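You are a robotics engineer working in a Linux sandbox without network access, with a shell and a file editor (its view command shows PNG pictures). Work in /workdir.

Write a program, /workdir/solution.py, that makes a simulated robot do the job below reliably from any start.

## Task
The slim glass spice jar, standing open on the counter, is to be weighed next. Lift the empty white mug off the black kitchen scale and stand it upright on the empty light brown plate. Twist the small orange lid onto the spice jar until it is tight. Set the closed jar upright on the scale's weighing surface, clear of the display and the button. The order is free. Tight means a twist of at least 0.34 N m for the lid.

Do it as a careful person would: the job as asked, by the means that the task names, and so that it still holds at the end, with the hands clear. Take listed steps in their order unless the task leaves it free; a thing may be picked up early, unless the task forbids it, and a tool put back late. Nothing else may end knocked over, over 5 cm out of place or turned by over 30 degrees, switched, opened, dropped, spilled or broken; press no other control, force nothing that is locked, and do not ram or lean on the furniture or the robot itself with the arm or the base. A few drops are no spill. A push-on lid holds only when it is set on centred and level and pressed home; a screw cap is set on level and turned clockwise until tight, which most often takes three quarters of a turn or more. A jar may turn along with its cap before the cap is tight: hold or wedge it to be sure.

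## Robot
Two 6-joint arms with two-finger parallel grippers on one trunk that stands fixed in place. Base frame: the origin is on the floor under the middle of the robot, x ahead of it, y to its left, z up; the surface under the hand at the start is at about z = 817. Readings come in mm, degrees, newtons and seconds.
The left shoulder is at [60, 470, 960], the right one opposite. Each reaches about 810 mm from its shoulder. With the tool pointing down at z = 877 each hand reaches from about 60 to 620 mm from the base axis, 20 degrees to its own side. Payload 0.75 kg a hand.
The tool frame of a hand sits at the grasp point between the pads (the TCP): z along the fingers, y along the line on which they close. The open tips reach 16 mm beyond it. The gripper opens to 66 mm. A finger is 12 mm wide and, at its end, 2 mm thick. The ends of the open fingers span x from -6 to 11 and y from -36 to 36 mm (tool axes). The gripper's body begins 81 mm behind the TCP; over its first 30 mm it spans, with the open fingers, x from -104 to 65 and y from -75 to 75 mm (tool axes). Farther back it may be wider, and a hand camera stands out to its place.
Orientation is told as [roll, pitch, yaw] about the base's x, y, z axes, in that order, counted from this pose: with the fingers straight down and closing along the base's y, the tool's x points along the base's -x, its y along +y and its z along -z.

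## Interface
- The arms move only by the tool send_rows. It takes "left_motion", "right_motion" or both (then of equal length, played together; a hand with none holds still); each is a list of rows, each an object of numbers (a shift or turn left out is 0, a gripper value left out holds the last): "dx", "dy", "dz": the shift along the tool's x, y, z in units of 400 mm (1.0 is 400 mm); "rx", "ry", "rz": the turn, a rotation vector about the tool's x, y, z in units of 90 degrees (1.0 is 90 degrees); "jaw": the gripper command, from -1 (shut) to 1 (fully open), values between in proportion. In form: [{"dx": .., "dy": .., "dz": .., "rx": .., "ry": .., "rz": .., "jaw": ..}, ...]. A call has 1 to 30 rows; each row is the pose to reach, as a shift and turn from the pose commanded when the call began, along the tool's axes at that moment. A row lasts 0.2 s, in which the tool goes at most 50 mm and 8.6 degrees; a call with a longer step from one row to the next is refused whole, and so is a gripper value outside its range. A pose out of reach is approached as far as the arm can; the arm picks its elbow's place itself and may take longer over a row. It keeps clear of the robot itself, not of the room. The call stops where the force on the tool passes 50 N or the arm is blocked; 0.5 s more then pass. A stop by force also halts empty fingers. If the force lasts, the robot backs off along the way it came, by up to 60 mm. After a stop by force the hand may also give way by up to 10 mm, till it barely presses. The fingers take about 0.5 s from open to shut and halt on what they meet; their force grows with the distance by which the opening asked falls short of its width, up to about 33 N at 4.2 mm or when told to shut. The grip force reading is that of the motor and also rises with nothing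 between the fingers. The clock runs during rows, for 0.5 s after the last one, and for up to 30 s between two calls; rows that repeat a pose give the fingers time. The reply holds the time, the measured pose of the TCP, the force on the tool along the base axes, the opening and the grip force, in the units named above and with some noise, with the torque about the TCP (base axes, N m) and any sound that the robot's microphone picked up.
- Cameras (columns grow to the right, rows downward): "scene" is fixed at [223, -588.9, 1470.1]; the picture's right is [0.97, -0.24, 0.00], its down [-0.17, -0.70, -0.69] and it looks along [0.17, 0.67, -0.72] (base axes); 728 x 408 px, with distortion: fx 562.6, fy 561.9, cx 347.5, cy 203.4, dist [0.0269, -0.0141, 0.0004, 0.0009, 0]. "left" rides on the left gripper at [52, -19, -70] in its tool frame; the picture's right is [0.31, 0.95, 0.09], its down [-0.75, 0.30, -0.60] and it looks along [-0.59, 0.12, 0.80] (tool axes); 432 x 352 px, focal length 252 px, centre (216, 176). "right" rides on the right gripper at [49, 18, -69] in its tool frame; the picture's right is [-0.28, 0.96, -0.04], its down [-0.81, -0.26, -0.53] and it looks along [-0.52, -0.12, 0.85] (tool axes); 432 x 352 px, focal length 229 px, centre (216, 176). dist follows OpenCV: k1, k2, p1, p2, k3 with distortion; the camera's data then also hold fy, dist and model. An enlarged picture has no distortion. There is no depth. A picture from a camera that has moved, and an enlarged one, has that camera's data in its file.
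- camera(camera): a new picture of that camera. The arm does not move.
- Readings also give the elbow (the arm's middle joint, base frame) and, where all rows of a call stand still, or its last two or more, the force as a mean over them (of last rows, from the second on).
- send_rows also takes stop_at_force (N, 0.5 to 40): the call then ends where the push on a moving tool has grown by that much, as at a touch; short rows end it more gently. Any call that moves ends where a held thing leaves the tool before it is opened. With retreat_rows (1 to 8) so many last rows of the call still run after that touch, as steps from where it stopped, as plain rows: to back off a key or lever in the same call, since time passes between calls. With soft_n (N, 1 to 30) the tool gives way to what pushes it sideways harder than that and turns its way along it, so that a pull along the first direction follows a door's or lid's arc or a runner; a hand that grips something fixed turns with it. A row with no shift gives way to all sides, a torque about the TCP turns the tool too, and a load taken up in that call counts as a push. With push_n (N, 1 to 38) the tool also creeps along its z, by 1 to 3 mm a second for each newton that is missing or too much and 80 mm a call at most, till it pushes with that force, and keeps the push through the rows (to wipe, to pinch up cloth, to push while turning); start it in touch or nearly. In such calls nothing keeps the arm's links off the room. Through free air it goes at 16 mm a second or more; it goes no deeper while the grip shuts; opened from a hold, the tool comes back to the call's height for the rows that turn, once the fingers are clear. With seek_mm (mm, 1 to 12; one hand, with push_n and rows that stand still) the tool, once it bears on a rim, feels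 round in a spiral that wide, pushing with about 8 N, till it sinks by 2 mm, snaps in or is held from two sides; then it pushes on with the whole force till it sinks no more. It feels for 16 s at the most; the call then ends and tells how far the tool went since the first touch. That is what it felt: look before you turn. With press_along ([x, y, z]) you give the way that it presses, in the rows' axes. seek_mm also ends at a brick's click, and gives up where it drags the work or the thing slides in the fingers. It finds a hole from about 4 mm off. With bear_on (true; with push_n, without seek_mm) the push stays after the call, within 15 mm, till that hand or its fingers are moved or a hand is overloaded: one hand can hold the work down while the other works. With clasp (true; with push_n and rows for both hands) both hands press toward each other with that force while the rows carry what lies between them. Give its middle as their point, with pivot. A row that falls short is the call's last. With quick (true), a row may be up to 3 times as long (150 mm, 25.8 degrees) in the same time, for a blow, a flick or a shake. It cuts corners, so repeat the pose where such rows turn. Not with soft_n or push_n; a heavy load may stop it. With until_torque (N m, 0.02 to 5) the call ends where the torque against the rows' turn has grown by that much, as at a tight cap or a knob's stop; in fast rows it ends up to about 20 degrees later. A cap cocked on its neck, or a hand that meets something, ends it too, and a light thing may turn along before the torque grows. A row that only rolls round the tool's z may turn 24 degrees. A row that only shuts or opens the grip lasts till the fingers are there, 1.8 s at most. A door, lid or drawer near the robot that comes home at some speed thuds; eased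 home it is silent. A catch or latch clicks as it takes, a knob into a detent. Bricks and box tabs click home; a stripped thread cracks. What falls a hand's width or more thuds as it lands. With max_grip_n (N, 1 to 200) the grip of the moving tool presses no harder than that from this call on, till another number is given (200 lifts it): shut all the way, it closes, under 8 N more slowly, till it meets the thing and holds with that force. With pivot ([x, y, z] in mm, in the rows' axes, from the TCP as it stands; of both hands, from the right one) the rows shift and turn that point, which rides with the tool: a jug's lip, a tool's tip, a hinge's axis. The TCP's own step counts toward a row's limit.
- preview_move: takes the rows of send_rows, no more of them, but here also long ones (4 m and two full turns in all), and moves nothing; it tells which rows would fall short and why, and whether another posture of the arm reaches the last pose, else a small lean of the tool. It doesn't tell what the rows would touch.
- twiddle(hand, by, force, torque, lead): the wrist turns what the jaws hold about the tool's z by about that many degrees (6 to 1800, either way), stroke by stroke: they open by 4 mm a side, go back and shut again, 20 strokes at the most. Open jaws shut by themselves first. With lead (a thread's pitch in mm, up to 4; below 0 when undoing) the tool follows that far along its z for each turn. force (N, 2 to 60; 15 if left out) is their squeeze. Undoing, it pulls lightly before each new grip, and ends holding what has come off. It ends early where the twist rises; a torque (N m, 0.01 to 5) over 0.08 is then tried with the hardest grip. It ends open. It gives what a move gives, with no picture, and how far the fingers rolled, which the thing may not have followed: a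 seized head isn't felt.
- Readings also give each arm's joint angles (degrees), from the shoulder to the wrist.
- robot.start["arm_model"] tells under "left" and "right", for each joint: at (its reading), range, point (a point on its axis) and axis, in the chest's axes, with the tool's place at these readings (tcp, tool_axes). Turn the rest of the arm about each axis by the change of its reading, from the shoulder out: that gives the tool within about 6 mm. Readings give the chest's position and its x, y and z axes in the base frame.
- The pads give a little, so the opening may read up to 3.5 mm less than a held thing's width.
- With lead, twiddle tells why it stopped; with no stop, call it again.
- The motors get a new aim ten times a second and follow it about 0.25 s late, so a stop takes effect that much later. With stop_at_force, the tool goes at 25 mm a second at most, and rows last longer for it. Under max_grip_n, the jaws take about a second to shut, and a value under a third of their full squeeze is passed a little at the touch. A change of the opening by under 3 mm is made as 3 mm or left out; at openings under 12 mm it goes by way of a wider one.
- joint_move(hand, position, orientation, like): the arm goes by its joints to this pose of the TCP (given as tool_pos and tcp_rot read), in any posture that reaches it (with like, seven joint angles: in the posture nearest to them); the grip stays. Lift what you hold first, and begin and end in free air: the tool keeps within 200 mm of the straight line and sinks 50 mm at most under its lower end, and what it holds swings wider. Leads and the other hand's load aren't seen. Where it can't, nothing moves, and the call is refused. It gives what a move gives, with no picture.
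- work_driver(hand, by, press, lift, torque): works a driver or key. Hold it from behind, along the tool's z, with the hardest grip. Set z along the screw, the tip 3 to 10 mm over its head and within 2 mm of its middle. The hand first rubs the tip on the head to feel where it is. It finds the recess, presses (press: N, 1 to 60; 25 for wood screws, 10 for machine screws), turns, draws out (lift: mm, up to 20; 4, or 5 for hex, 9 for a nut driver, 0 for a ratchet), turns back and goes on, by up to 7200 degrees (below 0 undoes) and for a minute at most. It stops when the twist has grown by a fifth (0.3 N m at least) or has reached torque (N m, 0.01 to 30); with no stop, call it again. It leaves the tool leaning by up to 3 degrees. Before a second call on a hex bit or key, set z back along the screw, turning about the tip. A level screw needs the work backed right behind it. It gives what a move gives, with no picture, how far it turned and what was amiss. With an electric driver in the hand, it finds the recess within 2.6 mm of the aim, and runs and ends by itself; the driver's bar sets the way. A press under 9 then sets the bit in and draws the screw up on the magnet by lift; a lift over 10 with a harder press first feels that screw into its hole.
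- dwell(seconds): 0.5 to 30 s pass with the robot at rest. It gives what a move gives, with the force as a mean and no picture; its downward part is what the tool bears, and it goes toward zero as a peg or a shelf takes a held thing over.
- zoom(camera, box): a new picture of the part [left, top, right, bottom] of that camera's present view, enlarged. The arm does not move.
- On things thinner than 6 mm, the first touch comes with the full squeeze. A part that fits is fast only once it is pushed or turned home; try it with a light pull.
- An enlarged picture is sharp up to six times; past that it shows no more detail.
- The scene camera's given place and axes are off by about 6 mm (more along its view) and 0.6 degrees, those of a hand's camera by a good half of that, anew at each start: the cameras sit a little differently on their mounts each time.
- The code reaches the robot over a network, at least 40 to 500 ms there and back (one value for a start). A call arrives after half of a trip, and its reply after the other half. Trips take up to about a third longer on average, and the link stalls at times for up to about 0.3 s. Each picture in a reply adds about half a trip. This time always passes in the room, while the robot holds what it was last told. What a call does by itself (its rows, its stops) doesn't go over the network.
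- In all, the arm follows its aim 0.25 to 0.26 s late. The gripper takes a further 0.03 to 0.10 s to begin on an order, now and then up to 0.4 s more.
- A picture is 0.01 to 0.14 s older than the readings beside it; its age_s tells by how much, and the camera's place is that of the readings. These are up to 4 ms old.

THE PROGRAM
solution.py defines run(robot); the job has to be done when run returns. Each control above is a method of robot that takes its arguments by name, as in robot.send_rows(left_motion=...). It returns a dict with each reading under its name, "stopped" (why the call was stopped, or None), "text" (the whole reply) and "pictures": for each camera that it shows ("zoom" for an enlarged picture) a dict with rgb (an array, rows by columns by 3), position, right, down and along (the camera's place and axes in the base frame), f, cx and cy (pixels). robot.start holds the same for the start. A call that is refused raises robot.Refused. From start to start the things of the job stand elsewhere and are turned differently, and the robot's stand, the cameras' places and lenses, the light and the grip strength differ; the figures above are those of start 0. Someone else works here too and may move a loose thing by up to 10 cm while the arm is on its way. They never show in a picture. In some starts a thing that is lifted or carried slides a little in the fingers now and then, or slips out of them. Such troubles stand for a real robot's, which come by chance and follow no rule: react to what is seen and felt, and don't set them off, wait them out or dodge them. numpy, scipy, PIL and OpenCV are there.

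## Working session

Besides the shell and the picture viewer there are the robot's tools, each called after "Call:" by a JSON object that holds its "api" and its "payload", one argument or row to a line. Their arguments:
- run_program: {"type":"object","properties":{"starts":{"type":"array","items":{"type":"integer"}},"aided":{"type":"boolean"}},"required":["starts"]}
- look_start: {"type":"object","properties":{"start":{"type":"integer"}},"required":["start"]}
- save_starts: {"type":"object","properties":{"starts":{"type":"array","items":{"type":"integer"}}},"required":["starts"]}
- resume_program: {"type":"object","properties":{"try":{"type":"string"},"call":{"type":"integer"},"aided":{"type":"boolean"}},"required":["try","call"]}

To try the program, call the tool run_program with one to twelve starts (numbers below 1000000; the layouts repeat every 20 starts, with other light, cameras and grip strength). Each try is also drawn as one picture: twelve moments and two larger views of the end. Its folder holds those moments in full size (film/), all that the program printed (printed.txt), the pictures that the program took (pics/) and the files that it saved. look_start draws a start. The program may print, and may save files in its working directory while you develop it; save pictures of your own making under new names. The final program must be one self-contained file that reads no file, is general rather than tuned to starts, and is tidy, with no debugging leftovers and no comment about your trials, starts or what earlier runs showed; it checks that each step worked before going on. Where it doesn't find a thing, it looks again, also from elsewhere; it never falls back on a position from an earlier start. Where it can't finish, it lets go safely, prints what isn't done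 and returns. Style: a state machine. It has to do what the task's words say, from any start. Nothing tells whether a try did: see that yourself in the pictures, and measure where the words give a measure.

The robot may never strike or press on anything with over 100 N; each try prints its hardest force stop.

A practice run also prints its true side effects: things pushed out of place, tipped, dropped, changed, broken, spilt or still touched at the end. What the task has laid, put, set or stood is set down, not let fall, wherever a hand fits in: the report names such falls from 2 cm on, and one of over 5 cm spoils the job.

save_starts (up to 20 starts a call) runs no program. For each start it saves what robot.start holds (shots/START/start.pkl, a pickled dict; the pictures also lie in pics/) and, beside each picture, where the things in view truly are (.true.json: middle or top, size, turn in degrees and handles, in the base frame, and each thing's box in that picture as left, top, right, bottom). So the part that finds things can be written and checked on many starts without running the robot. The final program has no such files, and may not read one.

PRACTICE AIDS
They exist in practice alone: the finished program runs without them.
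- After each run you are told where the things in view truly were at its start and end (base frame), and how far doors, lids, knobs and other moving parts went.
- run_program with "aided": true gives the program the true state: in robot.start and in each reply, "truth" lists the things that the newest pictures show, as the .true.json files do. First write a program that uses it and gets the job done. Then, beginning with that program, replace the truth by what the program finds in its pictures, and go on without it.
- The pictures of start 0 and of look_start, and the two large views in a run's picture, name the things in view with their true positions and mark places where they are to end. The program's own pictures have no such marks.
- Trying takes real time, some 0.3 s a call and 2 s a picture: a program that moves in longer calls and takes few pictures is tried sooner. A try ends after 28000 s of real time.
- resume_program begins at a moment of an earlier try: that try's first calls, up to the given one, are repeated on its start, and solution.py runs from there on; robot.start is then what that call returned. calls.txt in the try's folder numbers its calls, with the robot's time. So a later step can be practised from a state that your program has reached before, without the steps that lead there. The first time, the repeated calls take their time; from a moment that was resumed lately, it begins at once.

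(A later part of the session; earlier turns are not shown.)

View /workdir/tmp/v.png

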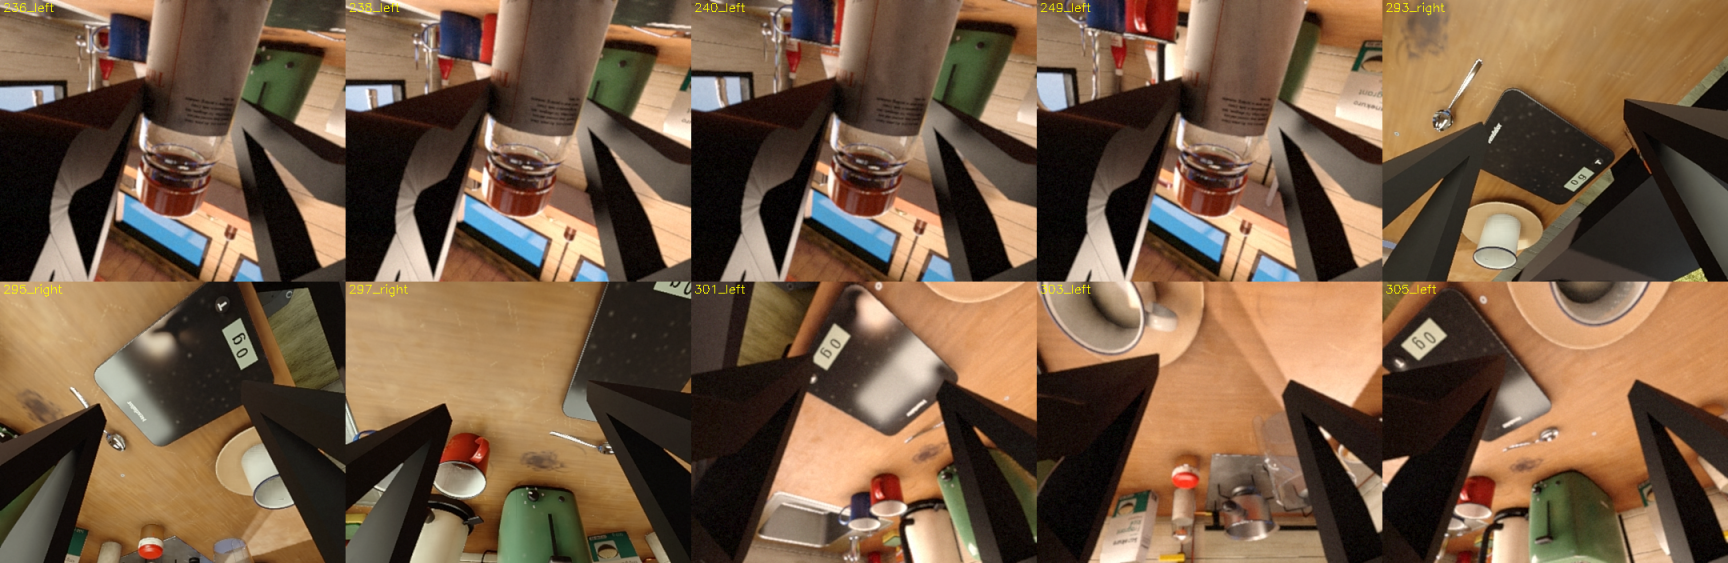

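```bash
cd /workdir && wc -l dev/p*.py solution.py && cat dev/p3_world.py
```

```text
   300 dev/p1_motion.py
   187 dev/p2_vision.py
   442 dev/p3_world.py
   637 dev/p4_job.py
    13 dev/plan20.py
  1557 solution.py
  3136 total


def box_corners(xs, ys, zs):
    return np.array([(x, y, z) for x in xs for y in ys for z in zs], float)


def rounded_box(length, width, corner, height):
    angles = np.radians([90 * k + a for k in range(4) for a in range(0, 91, 15)] + [0])
    signs = np.array([s for s in ((1, 1), (-1, 1), (-1, -1), (1, -1)) for _ in range(7)] + [(1, 1)])
    flat = signs * (np.array([length, width]) / 2 - corner) + corner * np.c_[np.cos(angles), np.sin(angles)]
    return np.c_[flat, np.full(len(flat), height)]


def cylinder(radius, heights):
    return np.array([radius * level(a) + z * UP for z in heights for a in range(0, 360, 20)])


def finger_parts(side, width):
    """Corners of a finger and of its root, in the tool's axes."""
    finger = ((TIP, -1, 9, 0, 2), (-50, -25, 27, 6, 26), (-20, -14, 15, 3, 22))
    root = ((-40, -30, 26, 4, 60), (-55, -30, 30, 4, 60))
    return [np.array([(x, side * (width / 2 + y), z) for z, x0, x1, *ys in part for x in (x0, x1) for y in ys], float)
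            for part in (finger, root)]


SCALE_TOP, PLATE_FLOOR = 18.0, 8.5
MUG_RADIUS, MUG_HEIGHT = 43.0, 80.0
JAR_RADIUS, JAR_HEIGHT = 21.5, 100.0
LID_RADIUS, LID_HEIGHT, LID_SEAT = 19.5, 18.0, 85.5

SHAPES = {
    "mug": Round([(41.6, 79.2, "all"), (43.2, 77.4, "near"), (40.5, 4.0, "near")], [(40.8, 8, 72)], 7.0),
    "jar": Round([(16.7, 99.3, "far"), (14.3, 99.5, "front"), (19.8, 71.7, "near"), (21.5, 57.3, "near"),
                  (21.8, 9.8, "near")], [(21.8, 10, 54), (21.3, 59, 73), (17.2, 90, 97)], 3.5),
    "lid": Round([(18.4, 17.4, "all"), (19.4, 0.3, "near")], [(19.3, 3, 14)], 2.5),
    "plate": Round([(94.0, 22.4, "all")], [], 8.0),
    "scale": Drawn([rounded_box(220, 170, 19, 16.5), rounded_box(24, 60, 0.1, 18) - [86, 0, 0]], 8.0),
}
LABEL, BODY = [(21.6, 57.3, "near"), (21.8, 9.8, "near")], [(21.8, 10, 54), (21.3, 59, 73)]
JAR_SHAPES = {
    ("open", "above"): SHAPES["jar"],
    ("open", "beside"): Round(LABEL + [(16.5, 99.3, "near"), (20.0, 0.5, "near")], BODY + [(17.0, 86, 97)], 3.5),
    ("closed", "above"): Round(LABEL + [(18.4, 102.6, "all"), (19.4, 85.5, "near")], BODY + [(19.3, 88, 99)], 3.5),
    ("closed", "beside"): Round([(19.0, 102.2, "near"), (19.4, 85.5, "near"), (20.0, 0.5, "near")],
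                                BODY + [(19.3, 88, 99)], 3.5),
}
MUG_RIM = Round([(41.0, 78.0, "near")], [], 2.5, bead=2.05)
OPEN_FINGERS = Drawn([np.array(line) * [1, side, 1] for side in (1, -1) for line in (
    [(0, 33, 16), (8.4, 33, 16)], [(-1.1, 33.1, 15), (-7.7, 34.9, -3)], [(9.2, 34.6, 15), (12.1, 44.9, -3)])], 1.5)
GRID = {"mug": 5.0, "jar": 3.0, "lid": 3.0, "plate": 7.0, "scale": 8.0}
GOOD = {"mug": 0.48, "jar": 0.41, "lid": 0.6, "plate": 0.45, "scale": 0.47}
FAINT_GLASS = 0.34
TALL = {"mug": cylinder(MUG_RADIUS + 2, (0, MUG_HEIGHT)), "jar": cylinder(JAR_RADIUS, (0, JAR_HEIGHT))}
VAGUE = {"plate": 0.8, "scale": 1.4}
OFFSET_SPREAD = [1.5, 0.6, 0.6, 3.0, 1.5, 3.0]
SAG_SPREAD = [0.01, 0.04, 0.08, 0.2, 0.25, 0.01]
WORK_MIDDLE = (440.0, 20.0)
HAND_PARTS = [box_corners((-25, 25), (-77, 77), (-70, -97)), box_corners((-115, 66), (-25, 25), (-80, -135))]


def sweep(view, shape, feet, axes, step):
    """How well the outline suits the picture's edges at each of many places."""
    scores = np.zeros(len(feet))
    blurs = 2.0 ** np.clip(np.round(np.log2(0.45 * step * view.zoom_at(feet + axes @ shape.middle))), 0, 2)
    for blur in np.unique(blurs):
        chosen = np.flatnonzero(blurs == blur)
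        for part in np.array_split(chosen, len(chosen) // 2000 + 1):
            points, tangents, weights = shape.outline((view.eye - feet[part]) @ axes)
            points = feet[part, None] + points @ axes.T
            pixels, normals = view.trace(points, tangents @ axes.T)
            field, shown = sample(view.edge_field(blur), pixels), view.shows(points, pixels)
            nx, ny = normals[..., 0], normals[..., 1]
            match = field[..., 0] * (nx * nx - ny * ny) + field[..., 1] * 2 * nx * ny
            scores[part] = (match * shown * weights).sum(1) / ((shown + 0.3) * weights).sum(1)
    return scores


def best_of(sightings):
    return max(sightings, key=lambda seen: seen.merit, default=None)


def warmth(seen, rings, middle, spread):
    """Red minus blue over brightness, on arcs (radius, height) of a fitted thing; 0 degrees faces the camera."""
    view = seen.view
    facing = heading_of((view.eye - seen.foot) @ seen.axes) + middle
    patch = np.array([r * level(facing + a) + z * UP for r, z in rings for a in np.linspace(-spread, spread, 12)])
    points = seen.foot + patch @ seen.axes.T
    pixels = view.project(points)
    colours = sample(view.rgb, pixels)[view.shows(points, pixels)]
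    return (colours[:, 0] - colours[:, 2]) / (colours.sum(1) + 0.02)


def window_contrast(seen, end):
    """How clearly a display stands out at one end of the fitted scale; mere print does not count."""
    view, colours = seen.view, []
    for xs in ((79, 86, 93), (68, 103)):
        points = seen.foot + box_corners(end * np.array(xs), range(-24, 25, 6), [SCALE_TOP]) @ seen.axes.T
        pixels = view.project(points)
        if not view.shows(points, pixels).all():
            return 0.0
        colours.append(np.median(sample(view.lab, pixels), axis=0))
    return max(np.linalg.norm(colours[0] - colours[1]) - 25.0, 0.0)


class Spot:
    """Where a thing stood for a while."""

    def __init__(self, index, lift, yaw):
        self.index, self.lift, self.yaw = index, lift, yaw


class World:
    """Finds the things, and estimates their places together with the errors of the cameras and the joints."""

    def __init__(self, link, arms):
        self.link, self.arms = link, arms
        self.values, self.priors, self.spreads = np.zeros(0), np.zeros(0), np.zeros(0)
        self.covariance = np.zeros((0, 0))
        self.height = self.unknown([820.0], [12.0])
        self.sizes = {name: self.unknown([1.0], [0.012]) for name in SHAPES}
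        self.mounts = {"scene": self.unknown(np.zeros(6), [4, 4, 10, 0.5, 0.5, 0.5])}
        self.offsets, self.brackets = {}, {}
        self.scene = View(link.reading["pictures"]["scene"])
        for side, arm in arms.items():
            self.mounts[side] = self.unknown(np.zeros(6), [2, 2, 4, 0.3, 0.3, 0.3])
            self.offsets[side] = self.unknown(np.zeros(12), OFFSET_SPREAD + SAG_SPREAD)
            view, (place, axes) = View(link.reading["pictures"][side]), arm.read_pose()
            self.brackets[side] = (view.eye - place) @ axes, axes.T @ view.axes
        self.spots, self.records = {}, []
        self.away, self.jar_state = set(), "open"
        self.display_way = -level(0)

    def unknown(self, values, spreads):
        """Adds numbers to estimate, and gives their indices."""
        first = len(self.values)
        self.values, self.priors = np.r_[self.values, values], np.r_[self.priors, values]
        self.spreads = np.r_[self.spreads, spreads]
        self.covariance = block_diag(self.covariance, np.diag(np.square(spreads)))
        return np.arange(first, len(self.values))

    @property
    def counter(self):
        return self.values[self.height][0]

    def size(self, name):
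        return self.values[self.sizes[name]][0]

    def foot(self, name):
        spot = self.spots[name]
        return np.r_[self.values[spot.index], self.counter + spot.lift]

    def expect(self, name, foot, spread=200.0):
        """Begins a new spot for a thing."""
        self.away.discard(name)
        self.spots[name] = Spot(self.unknown(foot[:2], [spread, spread]), self.lift_at(name, foot[None])[0], 0.0)
        return self.spots[name]

    def forget(self, camera):
        """Drops all that was learnt from a camera."""
        self.records = [record for record in self.records if record[0][0] != camera]
        self.adjust()

    def shape(self, name, view):
        if name == "jar":
            return JAR_SHAPES[self.jar_state, "above" if view.eye[2] > self.counter + 140 else "beside"]
        return SHAPES[name]

    def stance(self, camera, view):
        """What the readings tell of a picture: the camera, its place and the joints of its arm."""
        joints = terms = None
        if camera in self.arms:
            arm, (offset, spin) = self.arms[camera], self.brackets[camera]
            tool = view.axes @ spin.T
            joints = arm.solve(view.eye - tool @ offset, tool, arm.joints())[0]
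            terms = arm.error_terms(joints)
        return camera, view.eye, view.axes, joints, terms

    def camera_pose(self, stance):
        """A camera's true place and axes, and those of what carries it."""
        camera, eye, axes, joints, terms = stance
        carrier = (None, None, None)
        if joints is not None:
            arm = self.arms[camera]
            place, tool, jacobian = arm.forward(joints + terms @ self.values[self.offsets[camera]])
            carrier, (offset, spin) = (place, tool, jacobian @ terms), self.brackets[camera]
            eye, axes = place + tool @ offset, tool @ spin
        mount = self.values[self.mounts[camera]]
        return eye + axes @ mount[:3], axes @ turn(mount[3:]), carrier

    def in_camera(self, camera, pose, point, on_tool=False):
        """A point in a camera's axes, and how that changes with the unknowns."""
        eye, axes, (place, _, jacobian) = pose
        slopes = np.zeros((3, len(self.values)))
        slopes[:, self.mounts[camera]] = np.c_[axes, np.cross(np.radians(axes.T), point - eye).T]
        if jacobian is not None and not on_tool:
            slopes[:, self.offsets[camera]] = jacobian[:3] + np.cross(np.radians(jacobian[3:].T), point - place).T
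        return (point - eye) @ axes, -axes.T @ slopes

    def mismatch(self, camera, pose, note):
        """How far a noted sighting is from the estimate, and how that changes with the unknowns."""
        name, spot, middle, seen, _ = note
        if spot is None:
            expected, slopes = self.in_camera(camera, pose, pose[2][0] + pose[2][1] @ middle, on_tool=True)
            return expected - seen, slopes
        point = np.r_[self.values[spot.index], self.counter + spot.lift] + middle * self.size(name)
        expected, slopes = self.in_camera(camera, pose, point)
        slopes[:, np.r_[spot.index, self.height]] = pose[1].T
        slopes[:, self.sizes[name][0]] = middle @ pose[1] - seen
        return expected - seen * self.size(name), slopes

    def adjust(self):
        """Solves for the unknowns that best explain all sightings so far."""
        for _ in range(6):
            information = np.diag(self.spreads ** -2.0)
            pull = (self.priors - self.values) / self.spreads ** 2
            for stance, notes in self.records:
                pose = self.camera_pose(stance)
                for note in notes:
                    miss, slopes = self.mismatch(stance[0], pose, note)
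                    weight = note[4] / np.sqrt(1 + miss @ note[4] @ miss / 6)
                    information += slopes.T @ weight @ slopes
                    pull -= slopes.T @ weight @ miss
            self.covariance = np.linalg.inv(information)
            step = self.covariance @ pull
            self.values += step
            if np.abs(step).max() < 0.5:
                break
        for side, arm in self.arms.items():
            arm.errors = self.values[self.offsets[side]]

    @staticmethod
    def note(name, spot, seen):
        """A sighting as a point in the camera's axes, with its weight."""
        view = seen.view
        sway = 0.0 if spot is None else 0.02 if view.stance[0] == "scene" else 0.2
        ray = (seen.middle - view.eye) @ view.axes
        distance = np.linalg.norm(ray)
        blur = np.hypot(0.25, 0.25 / view.zoom_at(seen.middle))
        spread = view.axes.T @ np.linalg.inv(seen.information[:3, :3] + 1e-4 * np.eye(3)) @ view.axes
        vague = 0.4 + VAGUE.get(name, 0.0) / seen.shown ** 2
        spread += np.eye(3) * (vague ** 2 + blur ** 2 + np.radians(sway * distance) ** 2)
        spread += np.outer(ray, ray) * ((blur / seen.shape.radius) ** 2 + 0.003 ** 2) / seen.shown ** 2
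        return name, spot, seen.shape.middle, ray, np.linalg.inv(spread)

    def doubt(self, view, point):
        """The covariance with which a view places a point."""
        slopes = view.axes @ self.in_camera(view.stance[0], self.camera_pose(view.stance), point)[1]
        slopes[2, self.height] = 1.0
        return slopes @ self.covariance @ slopes.T

    def wobble(self, view):
        """The doubt, in degrees, that an arm's joints leave in how its camera is turned."""
        slopes = view.carrier[2]
        if slopes is None:
            return 0.0
        offsets = self.offsets[view.stance[0]]
        return np.sqrt(np.trace(slopes[3:] @ self.covariance[np.ix_(offsets, offsets)] @ slopes[3:].T) / 3)

    def picture(self, camera, box=None):
        """A new view, with its camera's place corrected and the robot's own parts masked."""
        if box is None:
            view = View(self.link.call("camera", camera=camera)["pictures"][camera])
        else:
            view = View(self.link.call("zoom", camera=camera, box=box)["pictures"]["zoom"])
        view.stance = self.stance(camera, view)
        view.eye, view.axes, view.carrier = self.camera_pose(view.stance)
        self.records.append((view.stance, []))
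        if camera in self.arms and self.arms[camera].width > JAW_OPEN - 0.5:
            self.sight_fingers(view)
        for side, arm in self.arms.items():
            place, axes = arm.pose()
            for part in finger_parts(1, arm.width) + finger_parts(-1, arm.width):
                view.hide(place + part @ axes.T, 3 if side == camera else 1)
            if side != camera:
                for part in HAND_PARTS:
                    view.hide(place + part @ axes.T)
                chain = [place - 100 * axes[:, 2], place - 200 * axes[:, 2], arm.reading("elbow") + 30 * UP, arm.shoulder]
                for a, b in zip(chain, chain[1:]):
                    view.hide((np.linspace(a, b, 6)[:, None] + 32 * np.vstack([view.axes.T, -view.axes.T])).reshape(-1, 3))
        return view

    def sight_fingers(self, view):
        """Learns how a hand's camera sits from where it shows the open fingers."""
        place, axes, _ = view.carrier
        mount = self.mounts[view.stance[0]][:3]
        spans = np.ceil(3 * np.sqrt(np.diag(self.covariance)[mount]) / [1, 1, 3])
        shifts = np.stack(np.meshgrid(*(np.arange(-n, n + 1) for n in spans)), -1).reshape(-1, 3) * [1, 1, 3]
        places = place + shifts @ view.axes.T
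        seen = Sighting(view, OPEN_FINGERS, places[sweep(view, OPEN_FINGERS, places, axes, 1.5).argmax()], axes, reach=2.0)
        if seen.quality > 0.78:
            self.learn(view, self.note("fingers", None, seen))

    def learn(self, view, note):
        self.records[-1][1].append(note)
        self.adjust()
        view.eye, view.axes, view.carrier = self.camera_pose(view.stance)

    def look(self, camera, wanted=(), box=None):
        """Takes a picture and gives the sightings in it; wanted things are also searched for farther off."""
        view, sightings = self.picture(camera, box), {}
        for name in ("mug", "scale", "jar", "lid", "plate"):
            if name in self.away or (name == "plate" and name not in wanted and self.wobble(view) > 2.0):
                continue
            seen = self.sight(view, name, 0.0 if name not in wanted else 130.0 if name in self.spots else 450.0)
            if seen:
                sightings[name] = seen
            if name in TALL and name in self.spots:
                view.hide(self.foot(name) + TALL[name])
        return sightings

    def look_closely(self, around, radius, wanted=()):
        """Looks at a place through the scene camera, enlarged."""
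        box = self.scene_box(around, radius)
        return self.look("scene", wanted, box) if box else {}

    def scene_box(self, around, radius):
        pixel, half = self.scene.project(around), radius * self.scene.zoom_at(around)
        size = np.array(self.scene.free.shape[::-1])
        low, high = np.clip(pixel - half, 0, size), np.clip(pixel + half, 0, size)
        return np.r_[low, high].astype(int).tolist() if np.all(high - low > 0.7 * half) else None

    def sight_held(self, view, name, foot, axes):
        """A sighting of the thing in the camera's hand, which may have slid down from the given pose."""
        shape, play = (MUG_RIM, 4) if name == "mug" else (self.shape(name, view), 6)
        feet = foot + box_corners(range(-6, 7, 3), range(-6, 7, 3), np.arange(-45, 8, 1.5))
        scores, found = sweep(view, shape, feet, axes, 2.0), []
        for _ in range(6):
            start = feet[scores.argmax()]
            scores[np.linalg.norm(feet - start, axis=1) < 5] = -1
            found.append(Sighting(view, shape, start, axes, (play, play, 0), reach=3.0))
        found = [s for s in found if s.shown > 0.1 and np.linalg.norm((s.middle - foot - axes @ shape.middle)[:2]) < 15
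                 and s.quality > GOOD[name] - 0.05 and (name == "mug" or self.colour_suits(name, s))]
        seen = best_of(found)
        for _ in range(2 if seen and name == "jar" else 0):
            leans = [turn(5 * level(way)) @ seen.axes for way in range(0, 360, 90)]
            top = seen.foot + LID_SEAT * seen.axes[:, 2]
            seen = best_of([seen] + [Sighting(view, shape, top - LID_SEAT * lean[:, 2], lean, (play, play, 0), reach=3.0)
                                     for lean in leans])
        return seen

    def colour_suits(self, name, seen):
        """Tells the white mug from coloured ones, and the orange lid from the jar's neck."""
        if name == "mug":
            outside = warmth(seen, ((41, 25), (41, 45), (41, 62)), 0, 60)
            inside = warmth(seen, ((39, 60), (39, 70)), 180, 70)
            return not len(outside) or not len(inside) or -0.13 < np.median(outside) - np.median(inside) < 0.22
        if name == "lid" or (name == "jar" and self.jar_state == "closed"):
            base = 0.0 if name == "lid" else LID_SEAT
            tones = warmth(seen, ((7, base + 18), (14, base + 18), (19, base + 12), (19, base + 6)), 0, 80)
            return len(tones) > 0 and np.percentile(tones, 80) > 0.25
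        return True

    def lift_at(self, name, places):
        """How high over the counter a thing stands at some places."""
        lift = np.zeros(len(places))
        if name in ("plate", "scale"):
            return lift
        if "plate" in self.spots:
            lift[np.linalg.norm(places[:, :2] - self.foot("plate")[:2], axis=1) < 80] = PLATE_FLOOR
        if "scale" in self.spots:
            lift[self.off_scale(places) < 0] = SCALE_TOP
        elif name == "mug":
            lift[:] = SCALE_TOP
        return lift

    def off_scale(self, places):
        """The distance of places from the scale's edge; below zero on the scale."""
        local = (places[..., :2] - self.foot("scale")[:2]) @ turn(self.spots["scale"].yaw * UP)[:2, :2]
        over = np.abs(local) - [110.0, 85.0]
        return np.linalg.norm(np.maximum(over, 0), axis=-1) + np.minimum(over.max(-1), 0)

    def candidates(self, view, name, around, radius, yaws, rise):
        """The places and axes within a radius where the thing's outline suits the picture best."""
        shape, step = self.shape(name, view), GRID[name]
        ticks = np.arange(-int(radius / step), int(radius / step) + 1) * step
        places = np.stack(np.meshgrid(ticks, ticks), -1).reshape(-1, 2)
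        places = places[np.linalg.norm(places, axis=1) <= radius] + around[:2]
        feet = np.c_[places, self.counter + self.lift_at(name, places)]
        layer = step * (view.eye[2] - self.counter) / shape.radius
        layers = int(2 * rise / layer + 0.5)
        feet = np.vstack([feet + k * layer * UP for k in range(-layers, layers + 1)])
        half = np.array(view.free.shape[::-1]) / 2
        margin = 0.3 * shape.radius * view.zoom_at(feet + shape.middle)[:, None]
        feet = feet[np.all(np.abs(view.project(feet + shape.middle) - half) < half + np.minimum(margin, 40), axis=1)]
        scores = np.array([sweep(view, shape, feet, turn(yaw * UP), step) for yaw in yaws])
        best, rays = scores.max(0), unit(feet + shape.middle - view.eye)
        for _ in range(6):
            if best.max(initial=0.0) < 0.15:
                break
            k = best.argmax()
            for flip in (0, 180) if name == "scale" else (0,):
                yield feet[k], turn((yaws[scores[:, k].argmax()] + flip) * UP)
            best[np.linalg.norm(rays - rays[k], axis=1) * np.linalg.norm(feet[k] - view.eye) < 1.5 * step] = 0

    def search(self, view, name, around, radius, yaws, least):
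        """The best sighting of a thing within a radius of a place, or None if its merit is too low."""
        rise = np.sqrt(self.doubt(view, around)[2, 2] + 9.0)
        play = (self.wobble(view), self.wobble(view), 10 * (name == "scale"))

        def fits(starts):
            found = [Sighting(view, self.shape(name, view), *start, play, rise, 1.2 * GRID[name]) for start in starts]
            return [seen for seen in found if seen.shown > 0.45 and self.colour_suits(name, seen)]

        seen = best_of(fits(self.candidates(view, name, around, radius, yaws, rise)))
        if seen:
            upright = turn(heading_of(seen.axes[:, 0]) * UP)
            seen = best_of([seen] + fits((seen.foot + 0.6 * GRID[name] * level(way), upright) for way in range(0, 360, 72)))
        return seen if seen and seen.merit > least else None

    def surprise(self, name, seen):
        """The squared distance, in standard deviations, of a sighting from where the thing is expected."""
        if name not in self.spots:
            return np.inf
        stance, note = seen.view.stance, self.note(name, self.spots[name], seen)
        miss, slopes = self.mismatch(stance[0], self.camera_pose(stance), note)
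        return miss @ np.linalg.solve(slopes @ self.covariance @ slopes.T + np.linalg.inv(note[4]), miss)

    def sight(self, view, name, radius=0.0):
        """Looks for a thing where it is expected, then within a radius, and learns from what is seen."""
        spot, seen = self.spots.get(name), None
        around = self.foot(name) if spot else np.r_[WORK_MIDDLE, self.counter]
        turns = name == "scale"
        if spot:
            near = min(8.0 + 3.0 * np.sqrt(np.trace(self.doubt(view, around))), 120.0)
            least = FAINT_GLASS if name == "jar" and near < 30 else GOOD[name]
            seen = self.search(view, name, around, near, spot.yaw + np.array([-6, 0, 6] if turns else [0]), least)
            if seen and seen.merit < GOOD[name] and self.surprise(name, seen) > 4:
                seen = None
        if radius and not seen:
            seen = self.search(view, name, around, radius, np.arange(0, 180, 6) if turns else [0], GOOD[name])
        if not seen:
            return None
        if self.surprise(name, seen) > 25:
            spot = self.expect(name, seen.foot)
        local = (seen.middle - view.eye) @ view.axes, view.axes.T @ seen.axes
        self.learn(view, self.note(name, spot, seen))
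        seen.middle, seen.axes = view.eye + view.axes @ local[0], view.axes @ local[1]
        if turns:
            spot.yaw = heading_of(seen.axes[:, 0])
            self.display_way += level(spot.yaw) * (window_contrast(seen, 1) - window_contrast(seen, -1))
            spot.yaw += 180 * (level(spot.yaw) @ self.display_way > 0)
        return seen
```

```bash
cd /workdir && cat dev/p4_job.py | head -520
```

```text
def filled(xs, ys, zs):
    """Points that fill a box."""
    return box_corners(*(np.linspace(a, b, int(abs(b - a) / 12) + 2) for a, b in (xs, ys, zs)))


HAND = np.vstack([filled((-22, 22), (-75, 75), (-72, -95)), filled((-40, 30), (-30, 30), (-85, -220)),
                  filled((-113, -64), (-22, 22), (-92, -133)), filled((43, 57), (-26, 26), (-67, -90)),
                  filled((57, 65), (-26, 26), (-78, -82))]
                 + [filled((-1 - 0.37 * d, 9 + 0.27 * d), (side * 29, side * (30 + min(0.57 * d, 26))), (TIP - d, TIP - d))
                    for d in range(0, 80, 10) for side in (1, -1)])
BULK = {"mug": (MUG_RADIUS + 30, MUG_HEIGHT), "jar": (JAR_RADIUS, JAR_HEIGHT), "lid": (LID_RADIUS, LID_HEIGHT),
        "plate": (94.0, 24.0)}
LOOKOUTS = {"right": ((450, -200, 130), (370, -100, 60), (380, -220, 15)),
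            "left": ((320, 30, -70), (380, 280, -10), (380, 120, -50))}
REST = {"left": (260, 330, -30), "right": (260, -340, 30)}
CARRY_HEIGHT = {"plate": 38.0, "scale": 31.0}
TRAVEL_HEIGHT, HOP, DRAW_BACK = 150.0, 28.0, 12.0
JAR_DIP, JAR_GRIP_HEIGHT, JAR_DEPTH = 19.0, 52.0, 8.0
PAD_MIDDLE = 2.5
LID_ON_THREAD, LID_TILT = 89.0, 13.0
STROKE, LEAST_TURN, MOST_TURN = 60.0, 220.0, 900.0
TIGHT, TIGHTEN_TO = 0.34, 0.62
MOST_SETBACKS, MOST_ROUNDS = 8, 14
MUG_TASK, LID_TASK, JAR_TASK = "stand the mug on the plate", "twist the lid on tight", "set the jar on the scale"


class Hold:
    """A thing in a hand: where it was taken, the opening on it, and how it sits in the tool's axes."""

    def __init__(self, arm, name, foot):
        self.arm, self.name, self.origin, self.width = arm, name, foot, arm.width
        self.first_axes = arm.pose()[1]
        self.locate(foot, np.eye(3))

    def locate(self, foot, axes):
        place, tool = self.arm.pose()
        self.offset, self.spin = (foot - place) @ tool, tool.T @ axes

    def pose(self):
        place, tool = self.arm.pose()
        return place + tool @ self.offset, tool @ self.spin

    def droop(self):
        """How far the thing's lean takes its bottom edge below its foot."""
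        return SHAPES[self.name].radius * np.linalg.norm(self.pose()[1][:2, 2])

    def lowest(self):
        return self.pose()[0][2] - self.droop()

    @property
    def firm(self):
        return self.arm.width > max(self.width - 12.0, 1.2)

    def check(self):
        if not self.firm:
            raise Trouble(f"the {self.name} has left the fingers")

    def hand_for(self, foot, axes):
        """The hand's pose with the given axes that has the thing's foot at a place."""
        return foot - axes @ self.offset, axes

    def levelled(self, axes):
        """The tool axes next to the given ones that have the thing upright."""
        return turn(swing(axes @ self.spin[:, 2], UP)) @ axes


class Job:
    """The job as a state machine: each state is a method that returns the next one."""

    def __init__(self, robot):
        self.link = Link(robot)
        self.left, self.right = Arm(self.link, "left"), Arm(self.link, "right")
        self.world = World(self.link, {"left": self.left, "right": self.right})
        self.uncalibrated = [self.left, self.right]
        self.holds, self.handled = {}, set()
        self.turned, self.torques, self.firm_strokes = 0.0, [0.1], 0
        self.tight = self.backed_off = False
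        self.rounds = 0

    def run(self):
        state, setbacks = self.survey, 0
        while state:
            try:
                state = state()
            except Trouble as trouble:
                print(f"{state.__name__}: {trouble}")
                setbacks += 1
                state = self.recover if setbacks < MOST_SETBACKS else self.give_up if setbacks == MOST_SETBACKS else None
        print("Not done: " + "; ".join(self.undone()) if self.undone() else "The job is done.")

    # Moving and looking

    def height(self, place, over_counter):
        return np.r_[place[:2], self.world.counter + over_counter]

    def travel(self, arm, place, axes):
        """Goes to a pose, over the top of the things unless it is close by."""
        here, now = arm.pose()
        if np.linalg.norm((place - here)[:2]) > 25 or np.linalg.norm(turn_vector(now.T @ axes)) > 15:
            top = self.world.counter + TRAVEL_HEIGHT
            if here[2] < top - 10:
                arm.move(arm.nearest(self.height(here, TRAVEL_HEIGHT), now), now)
            if place[2] < top - 10:
                arm.move(arm.nearest(self.height(place, TRAVEL_HEIGHT), axes), axes, step=40)
        arm.move(arm.nearest(place, axes), axes)

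    def hover(self, arm, x, y, heading):
        self.travel(arm, self.height((x, y), 220), attitude(heading))

    def rest(self, arm):
        self.hover(arm, *REST[arm.side])

    def clearance(self, place, axes, ignore):
        """The least distance between the hand at a pose and the known things but one."""
        world, points = self.world, place + HAND @ axes.T
        gaps = [(world.off_scale(points), points[:, 2] - world.counter - SCALE_TOP)]
        for name, (radius, height) in BULK.items():
            if name in world.spots and name != ignore and name not in world.away:
                local = points - world.foot(name)
                gaps.append((np.linalg.norm(local[:, :2], axis=1) - radius, local[:, 2] - height))
        return min(np.hypot(np.maximum(out, 0), np.maximum(up, 0)).min() for out, up in gaps)

    def find(self, name):
        """Searches for a thing with the scene camera, then with the cameras of the free hands."""
        world = self.world
        if name in world.spots and name in world.look_closely(world.foot(name) + 40 * UP, 150, [name]):
            return
        world.spots.pop(name, None)
        if name in world.look("scene", [name]):
            return
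        free = [arm for arm in (self.right, self.left) if arm not in self.holds]
        for arm in free:
            self.rest(arm)
        for arm in free:
            for lookout in LOOKOUTS[arm.side]:
                self.hover(arm, *lookout)
                if name in world.look(arm.side, [name]):
                    break
            self.rest(arm)
            if name in world.spots:
                return
        if name == "jar" and world.jar_state == "closed" and not self.tight:
            world.jar_state = "open"
            world.away.discard("lid")
            raise Trouble("the lid has not stayed on the jar")
        raise Trouble(f"the {name} is nowhere to be seen")

    def look_over(self, arm, base, name):
        """Looks from above at the plate or the scale with the thing just stood on it."""
        self.travel(arm, self.world.foot(base) + 200 * UP - 40 * level(-30), attitude(-30))
        self.world.look(arm.side, [base, name])

    def approach(self, arm, name, stations):
        """Looks at a thing from the ever closer poses that `stations` gives, and starts over if it is seen to have moved."""
        world = self.world
        for _ in range(5):
            foot, sighted = world.foot(name), False
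            poses = stations(foot)
            self.travel(arm, *poses[0])
            for count, (place, axes) in enumerate(poses):
                if count == len(poses) - 1 and not sighted:
                    del world.spots[name]
                    self.uncalibrated.append(arm)
                    raise Trouble(f"the {arm.side} hand's camera does not show the {name}")
                if count:
                    arm.move(arm.nearest(place, axes), axes, 3.0)
                expected = foot - arm.pose()[0]
                sightings = world.look(arm.side, [name])
                # Glass can be too faint to show; the scale beside the jar then vouches for the camera.
                sighted |= name in sightings or (name == "jar" and "scale" in sightings)
                if name not in sightings and name not in world.look_closely(foot + 40 * UP, 150, [name]):
                    del world.spots[name]
                    raise Trouble(f"the {name} is not where it was")
                if np.linalg.norm(world.foot(name) - arm.pose()[0] - expected) > 8:
                    break
            else:
                return
        raise Trouble(f"the {name} does not stay in one place")

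    def lower(self, arm, place, axes):
        """Sinks toward a pose in small steps till the hand is borne, and gives how far above the pose that is."""
        stalls = 0
        for _ in range(50):
            here = arm.pose()[0]
            above = here[2] - place[2]
            if stalls == 2:
                return above
            if above < -18:
                break
            step = 3.0 if stalls else np.clip(above - 14, 3.0, 9.0)
            arm.move(np.r_[(here if stalls else place)[:2], here[2] - step], axes)
            stalls = stalls + 1 if here[2] - arm.pose()[0][2] < 0.3 * step else 0
            trace('lower', arm, place)
            self.holds[arm].check()
        raise Trouble(f"nothing bears the {self.holds[arm].name}")

    # Holding

    def grip(self, arm, name, foot, width):
        """Shuts the fingers on a part of a thing of a given width."""
        self.handled.add(name)
        arm.jaws(0)
        if not max(width - 4.5, 1.5) < arm.width < width + 4.0:
            raise Trouble(f"the fingers missed the {name}")
        self.holds[arm] = Hold(arm, name, foot)

    def watch(self, arm, steady=0.0):
        """Looks how the thing sits in the hand, and tells whether that has changed by over `steady` mm or degrees."""
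        hold = self.holds[arm]
        hold.check()
        foot, axes = hold.pose()
        seen = self.world.sight_held(self.world.picture(arm.side), hold.name, foot, axes)
        slid = seen and max(np.linalg.norm(seen.foot - foot), angle_between(seen.axes[:, 2], axes[:, 2])) > steady
        if slid:
            hold.locate(seen.foot, seen.axes)
        trace('watch', self, hold)
        return slid

    def carry(self, arm, goal, height):
        """Lifts the held thing to a height and takes it over a goal in short hops, raising it again if it slides."""
        hold, axes = self.holds[arm], arm.pose()[1]
        twists = [t for t in (0, -10, 10, -20, 20, -30, 30) if arm.reaches(*hold.hand_for(goal, turn(t * UP) @ axes))]
        if not twists:
            raise Trouble(f"the place for the {hold.name} is out of reach")
        self.world.away.add(hold.name)
        foot, end = self.height(hold.pose()[0], height), self.height(goal, height)
        forward, distance = unit(end - foot), max(np.linalg.norm(end - foot), 1.0)
        for _ in range(int(distance / HOP) + 10):
            to_go = np.linalg.norm(end - foot)
            tool = turn(max(1 - to_go / distance, 0) * twists[0] * UP) @ axes
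            place = arm.nearest(*hold.hand_for(foot + hold.droop() * UP, tool))
            arm.move(place, tool, HOP, step=10)
            if not self.watch(arm, 6.0):
                arm.home_in(place, tool, 3.0)
            if hold.lowest() < foot[2] - 7:
                # Hanging lower, it may have run against something, so it draws back as it rises.
                foot = self.height(hold.pose()[0], height) - DRAW_BACK * forward
            elif to_go > 1:
                foot = foot + (end - foot) / np.ceil(to_go / HOP)
            else:
                return
        raise Trouble(f"the {hold.name} does not stay up")

    def carry_over(self, arm, base):
        """Carries the held thing over the plate or the scale, and on if that is seen to have moved."""
        world = self.world
        for _ in range(3):
            goal = self.place_on(base)
            self.carry(arm, goal, CARRY_HEIGHT[base])
            world.look_closely(world.foot(base), 210, [base])
            if np.linalg.norm(self.place_on(base) - goal) < 8:
                return
        raise Trouble(f"the {base} does not stay in one place")

    def straighten(self, arm, foot):
        """Turns a thing that leans in the fingers upright, if the hand can then still stand it on a place."""
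        hold, now = self.holds[arm], arm.pose()[1]
        place, axes = hold.hand_for(foot, hold.levelled(now))
        room = (place + HAND @ axes.T)[:, 2].min() - foot[2]
        if angle_between(hold.pose()[1][:, 2], UP) > 7 and room > 5 and arm.reaches(place, axes):
            arm.move(*hold.hand_for(hold.pose()[0], axes), 3.0, step=10)

    def set_down(self, arm, foot):
        """Stands the held thing on a place below it, and lets go."""
        hold = self.holds[arm]
        if self.lower(arm, *hold.hand_for(foot, arm.pose()[1])) > 8:
            self.watch(arm)
            if hold.lowest() > foot[2] + 10:
                raise Trouble(f"something is under the {hold.name}")
        self.let_go(arm)

    def let_go(self, arm):
        """Opens the fingers and draws them back along their length."""
        hold = self.holds.pop(arm, None)
        place, axes = arm.pose()
        if hold and (hold.name != "lid" or self.world.jar_state == "open"):
            self.world.expect(hold.name, hold.pose()[0])
        arm.relax()
        arm.jaws(min(arm.width + 22, JAW_OPEN))
        if place[2] < self.world.counter + TRAVEL_HEIGHT:
            arm.move(arm.nearest(place - 60 * axes[:, 2] + 3 * UP, axes), axes, step=12)
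        arm.jaws(JAW_OPEN)

    def free_hands(self):
        """Puts down what is still carried, and lets go of everything."""
        world = self.world
        for arm in (self.right, self.left):
            hold = self.holds.get(arm)
            if hold and hold.firm and hold.name in world.away and (hold.name != "lid" or world.jar_state == "open"):
                with suppress(Trouble):
                    self.put_back(arm)
            with suppress(Trouble):
                self.let_go(arm)

    def put_back(self, arm):
        """Stands the carried thing where it was taken or, failing that, where it is."""
        hold, (here, now) = self.holds[arm], arm.pose()
        place, axes = hold.hand_for(hold.origin, hold.first_axes)
        top = max(here[2], place[2] + 25)
        try:
            for via, tool in ((np.r_[here[:2], top], now), (np.r_[place[:2], top], axes), (place + 25 * UP, axes)):
                arm.move(arm.nearest(via, tool), tool, step=20)
            self.lower(arm, place, axes)
        except Trouble:
            hold.check()
            self.lower(arm, *hold.hand_for(self.height(hold.pose()[0], 0), arm.pose()[1]))

    # Grips and goals

    def mug_grip(self, foot):
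        """The pose that pinches the mug's wall, with the fingers as steep as the reach allows."""
        arm, plate = self.left, self.world.foot("plate")
        heading = heading_of(foot - arm.shoulder)
        for dip in range(80, 35, -5):
            axes = attitude(heading, dip)
            offset = 39.5 * level(heading - 90) + MUG_HEIGHT * UP + 19 * axes[2, 2] * UP - axes @ [PAD_MIDDLE, 0, -3]
            if all(arm.reaches(self.height(end, z) + offset, axes) for end in (foot, plate) for z in (10, 55)):
                return foot + offset, axes
        raise Trouble("the mug or the plate is out of reach")

    def top_grip(self, name, point):
        """The right hand's pose that takes a round thing from above, turned to keep clear of the others."""
        poses = []
        for dip in (90, 82, 74, 66, 58, 50):
            for heading in range(-120, 220, 10):
                axes = attitude(heading, dip)
                place = point - axes @ [PAD_MIDDLE, 0, 11]
                if self.right.reaches(place + 20 * UP, axes):
                    room = min(self.clearance(place, axes, name), 16)
                    poses.append((room + dip / 2 - abs(wrap(heading - 160)) / 50, place, axes))
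        if not poses:
            raise Trouble(f"the {name} is out of reach")
        return max(poses, key=lambda pose: pose[0])[1:]

    def jar_grip(self, foot):
        """The left hand's pose that holds the jar from the side with room to spare, or None."""
        poses = []
        for heading in range(-70, 16, 5):
            axes = attitude(heading, JAR_DIP)
            place = foot + JAR_GRIP_HEIGHT * UP - axes @ [PAD_MIDDLE, 0, JAR_DEPTH]
            room = min(self.clearance(place - back * axes[:, 2], axes, "jar") for back in (0, 20, 45))
            if room > 6 and self.left.reaches(place + 30 * UP, axes) and self.left.reaches(place, axes):
                poses.append((min(room, 14) - abs(heading + 35) / 5, place, axes))
        if poses and (self.tight or self.right.reaches(foot + TRAVEL_HEIGHT * UP, attitude(90))):
            return max(poses, key=lambda pose: pose[0])[1:]
        return None

    def place_on(self, base):
        """The middle of the plate, or of the weighing surface, which lies off the scale's middle, away from the display."""
        if base == "plate":
            return self.world.foot("plate") + PLATE_FLOOR * UP
        return self.world.foot("scale") + 18 * level(self.world.spots["scale"].yaw) + SCALE_TOP * UP

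    def stands_on(self, name, base, within):
        known = {name, base} <= set(self.world.spots) - self.world.away
        return known and np.linalg.norm((self.world.foot(name) - self.place_on(base))[:2]) < within

    def undone(self):
        """The parts of the job that are not known to be done."""
        done = {MUG_TASK: self.stands_on("mug", "plate", 20), LID_TASK: self.tight,
                JAR_TASK: self.stands_on("jar", "scale", 30)}
        return [task for task in done if not done[task]]

    # Working the lid

    def stroke_heading(self):
        """The right hand's heading at the start of a stroke, at which it keeps clear of the left hand."""
        facing = heading_of(self.left.pose()[1][:, 2]) + 180 + STROKE / 2
        return min(facing, heading_of(self.world.foot("jar") - self.right.shoulder) + 155)

    def hook_on(self, neck, axes):
        """Dips the tilted lid's low edge beside the neck, draws it against the neck, and levels the lid over it."""
        arm, hold = self.right, self.holds[self.right]
        low = level(heading_of(neck - arm.shoulder) - 90)
        tilted = turn(LID_TILT * np.cross(UP, low)) @ axes
        arm.move(*hold.hand_for(neck + 5 * low + 9 * UP, tilted), 1.3)
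        trace('hook', self)
        for aside, down, tool in ((5, 3, tilted), (-5, 6, tilted), (-3, 10, axes)):
            arm.move(*hold.hand_for(neck + aside * low - down * UP, tool), step=2.0)
            trace('hook', self)
        arm.relax()

    def twist(self, degrees):
        """Turns the lid clockwise about its own axis, and gives the torque against that."""
        arm, hold = self.right, self.holds[self.right]
        place, axes = arm.aim
        turned = axes @ turn(degrees * UP)
        stopped = arm.send([(place + (axes - turned) @ hold.offset, turned)] * 2)
        if stopped:
            raise Trouble(f"the right arm was stopped: {stopped}")
        hold.check()
        self.turned += degrees
        if self.left.width < self.holds[self.left].width - 3.0:
            raise Trouble("the jar works its way out of the fingers")
        return -arm.reading("torque") @ arm.read_pose()[1][:, 2]

    def stroke(self):
        """Turns the lid on, slowly and not far once it gets stiff, and gives the highest twist beyond friction."""
        end, twists = self.turned + STROKE, [0.0]
        while self.turned < end and twists[-1] < TIGHTEN_TO and sum(twist > 0.15 for twist in twists) < 8:
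            step = 1.2 if twists[-1] > 0.1 else 4.0 if self.turned > LEAST_TURN or self.firm_strokes else 12.0
            self.torques.append(self.twist(step))
            twists.append(self.torques[-1] - min(np.median(self.torques), 0.12))
        return max(twists)

    def regrip_lid(self, heading):
        """Takes the lid anew, with the hand turned to a heading."""
        arm, axes = self.right, attitude(heading)
        if self.holds.pop(arm, None):
            arm.relax()
            arm.jaws(52)
        foot, jar = self.holds[self.left].pose()
        foot = foot + jar[:, 2] * np.interp(self.turned, (0, 270), (LID_ON_THREAD, LID_SEAT))
        place = foot - axes @ [PAD_MIDDLE, 0, 21.0]
        if arm.width > 60:
            self.travel(arm, place + 35 * UP, axes)
        arm.move(place, axes, 1.3, step=10, width=52)
        self.grip(arm, "lid", arm.pose()[0] + foot - place, 2 * LID_RADIUS)
        arm.relax(0.0)

    # States

    def survey(self):
        """Looks for all things with the scene camera."""
        world = self.world
        self.left.anchor()
        self.right.anchor()
        world.look("scene", SHAPES)
        for y in (-170, 20, 230):
            world.look_closely(self.height((WORK_MIDDLE[0], y), 40), 140, set(SHAPES) - set(world.spots))
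        return self.choose

    def choose(self):
        """Picks the next step from what is known and what is still to do."""
        world = self.world
        if self.uncalibrated:
            return self.calibrate
        for name in SHAPES:
            if name not in world.spots:
                self.find(name)
        undone = self.undone()
        self.rounds += 1
        if not undone or self.rounds > MOST_ROUNDS:
            return None
        if MUG_TASK in undone:
            return self.take_mug
        return self.hold_jar if self.jar_grip(world.foot("jar")) else self.shift_jar

    def calibrate(self):
        """Learns an arm's errors from how its camera shows the things in several postures."""
        world, arm = self.world, self.uncalibrated.pop()
        self.rest(self.left if arm is self.right else self.right)
        world.forget(arm.side)
        for lookout in LOOKOUTS[arm.side]:
            self.hover(arm, *lookout)
            world.look(arm.side, set(SHAPES) - set(world.spots))
        return self.choose

    def inspect(self):
        """With the hands clear, looks where everything stands."""
        world = self.world
        self.rest(self.right)
        self.rest(self.left)
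        for name in sorted(self.handled - world.away - set(world.look("scene"))):
            self.find(name)
        return self.choose

    def take_mug(self):
        """The left hand pinches the mug's wall."""
        arm = self.left

        def stations(foot):
            place, axes = self.mug_grip(foot)
            return [(place - 95 * axes[:, 2] - 30 * level(heading_of(axes[:, 2])) + 30 * axes[:, 1], axes),
                    (place - 60 * axes[:, 2], axes)]

        self.approach(arm, "mug", stations)
        foot = self.world.foot("mug")
        place, axes = self.mug_grip(foot)
        arm.move(place - 55 * axes[:, 2], axes, 3.0, width=30)
        arm.move(place, axes, 2.5, step=12)
        self.grip(arm, "mug", foot, 6.0)
        return self.place_mug

    def place_mug(self):
        """Carries the mug over the plate and stands it there."""
        self.carry_over(self.left, "plate")
        self.set_down(self.left, self.place_on("plate"))
        self.look_over(self.left, "plate", "mug")
        return self.inspect

    def shift_jar(self):
        """Stands the jar where both hands can work on it."""
        arm, world = self.right, self.world

        def stations(foot):
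            place, axes = self.top_grip("jar", foot + 68 * UP)
            return [(place + axes @ [15, 0, -130], axes), (place + axes @ [25, 0, -65], axes)]

        self.approach(arm, "jar", stations)
        foot = world.foot("jar")
        others = [(world.foot(name), BULK[name][0]) for name in ("mug", "plate", "lid") if name not in world.away]
        goals = [self.height(self.place_on("scale"), 0) + turn(world.spots["scale"].yaw * UP) @ [x, y, 0]
                 for x in range(-110, 30, 15) for y in range(-220, -130, 15)]
        goals = [goal for goal in goals if all(np.linalg.norm(goal - other) > radius + 55 for other, radius in others)
                 and all(self.jar_grip(goal + 8 * level(way)) for way in (0, 120, 240))]
        if not goals:
            raise Trouble("there is no room to work on the jar")
        goal = min(goals, key=lambda place: np.linalg.norm(place - foot))
        place, axes = self.top_grip("jar", foot + 68 * UP)
        arm.move(arm.nearest(place + 60 * UP, axes), axes, 3.0)
        arm.move(place, axes, 1.5, step=10)
        self.grip(arm, "jar", foot, 2 * JAR_RADIUS)
        self.carry(arm, goal, world.spots["jar"].lift + 13)
        self.set_down(arm, goal)
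        return self.inspect

    def hold_jar(self):
```

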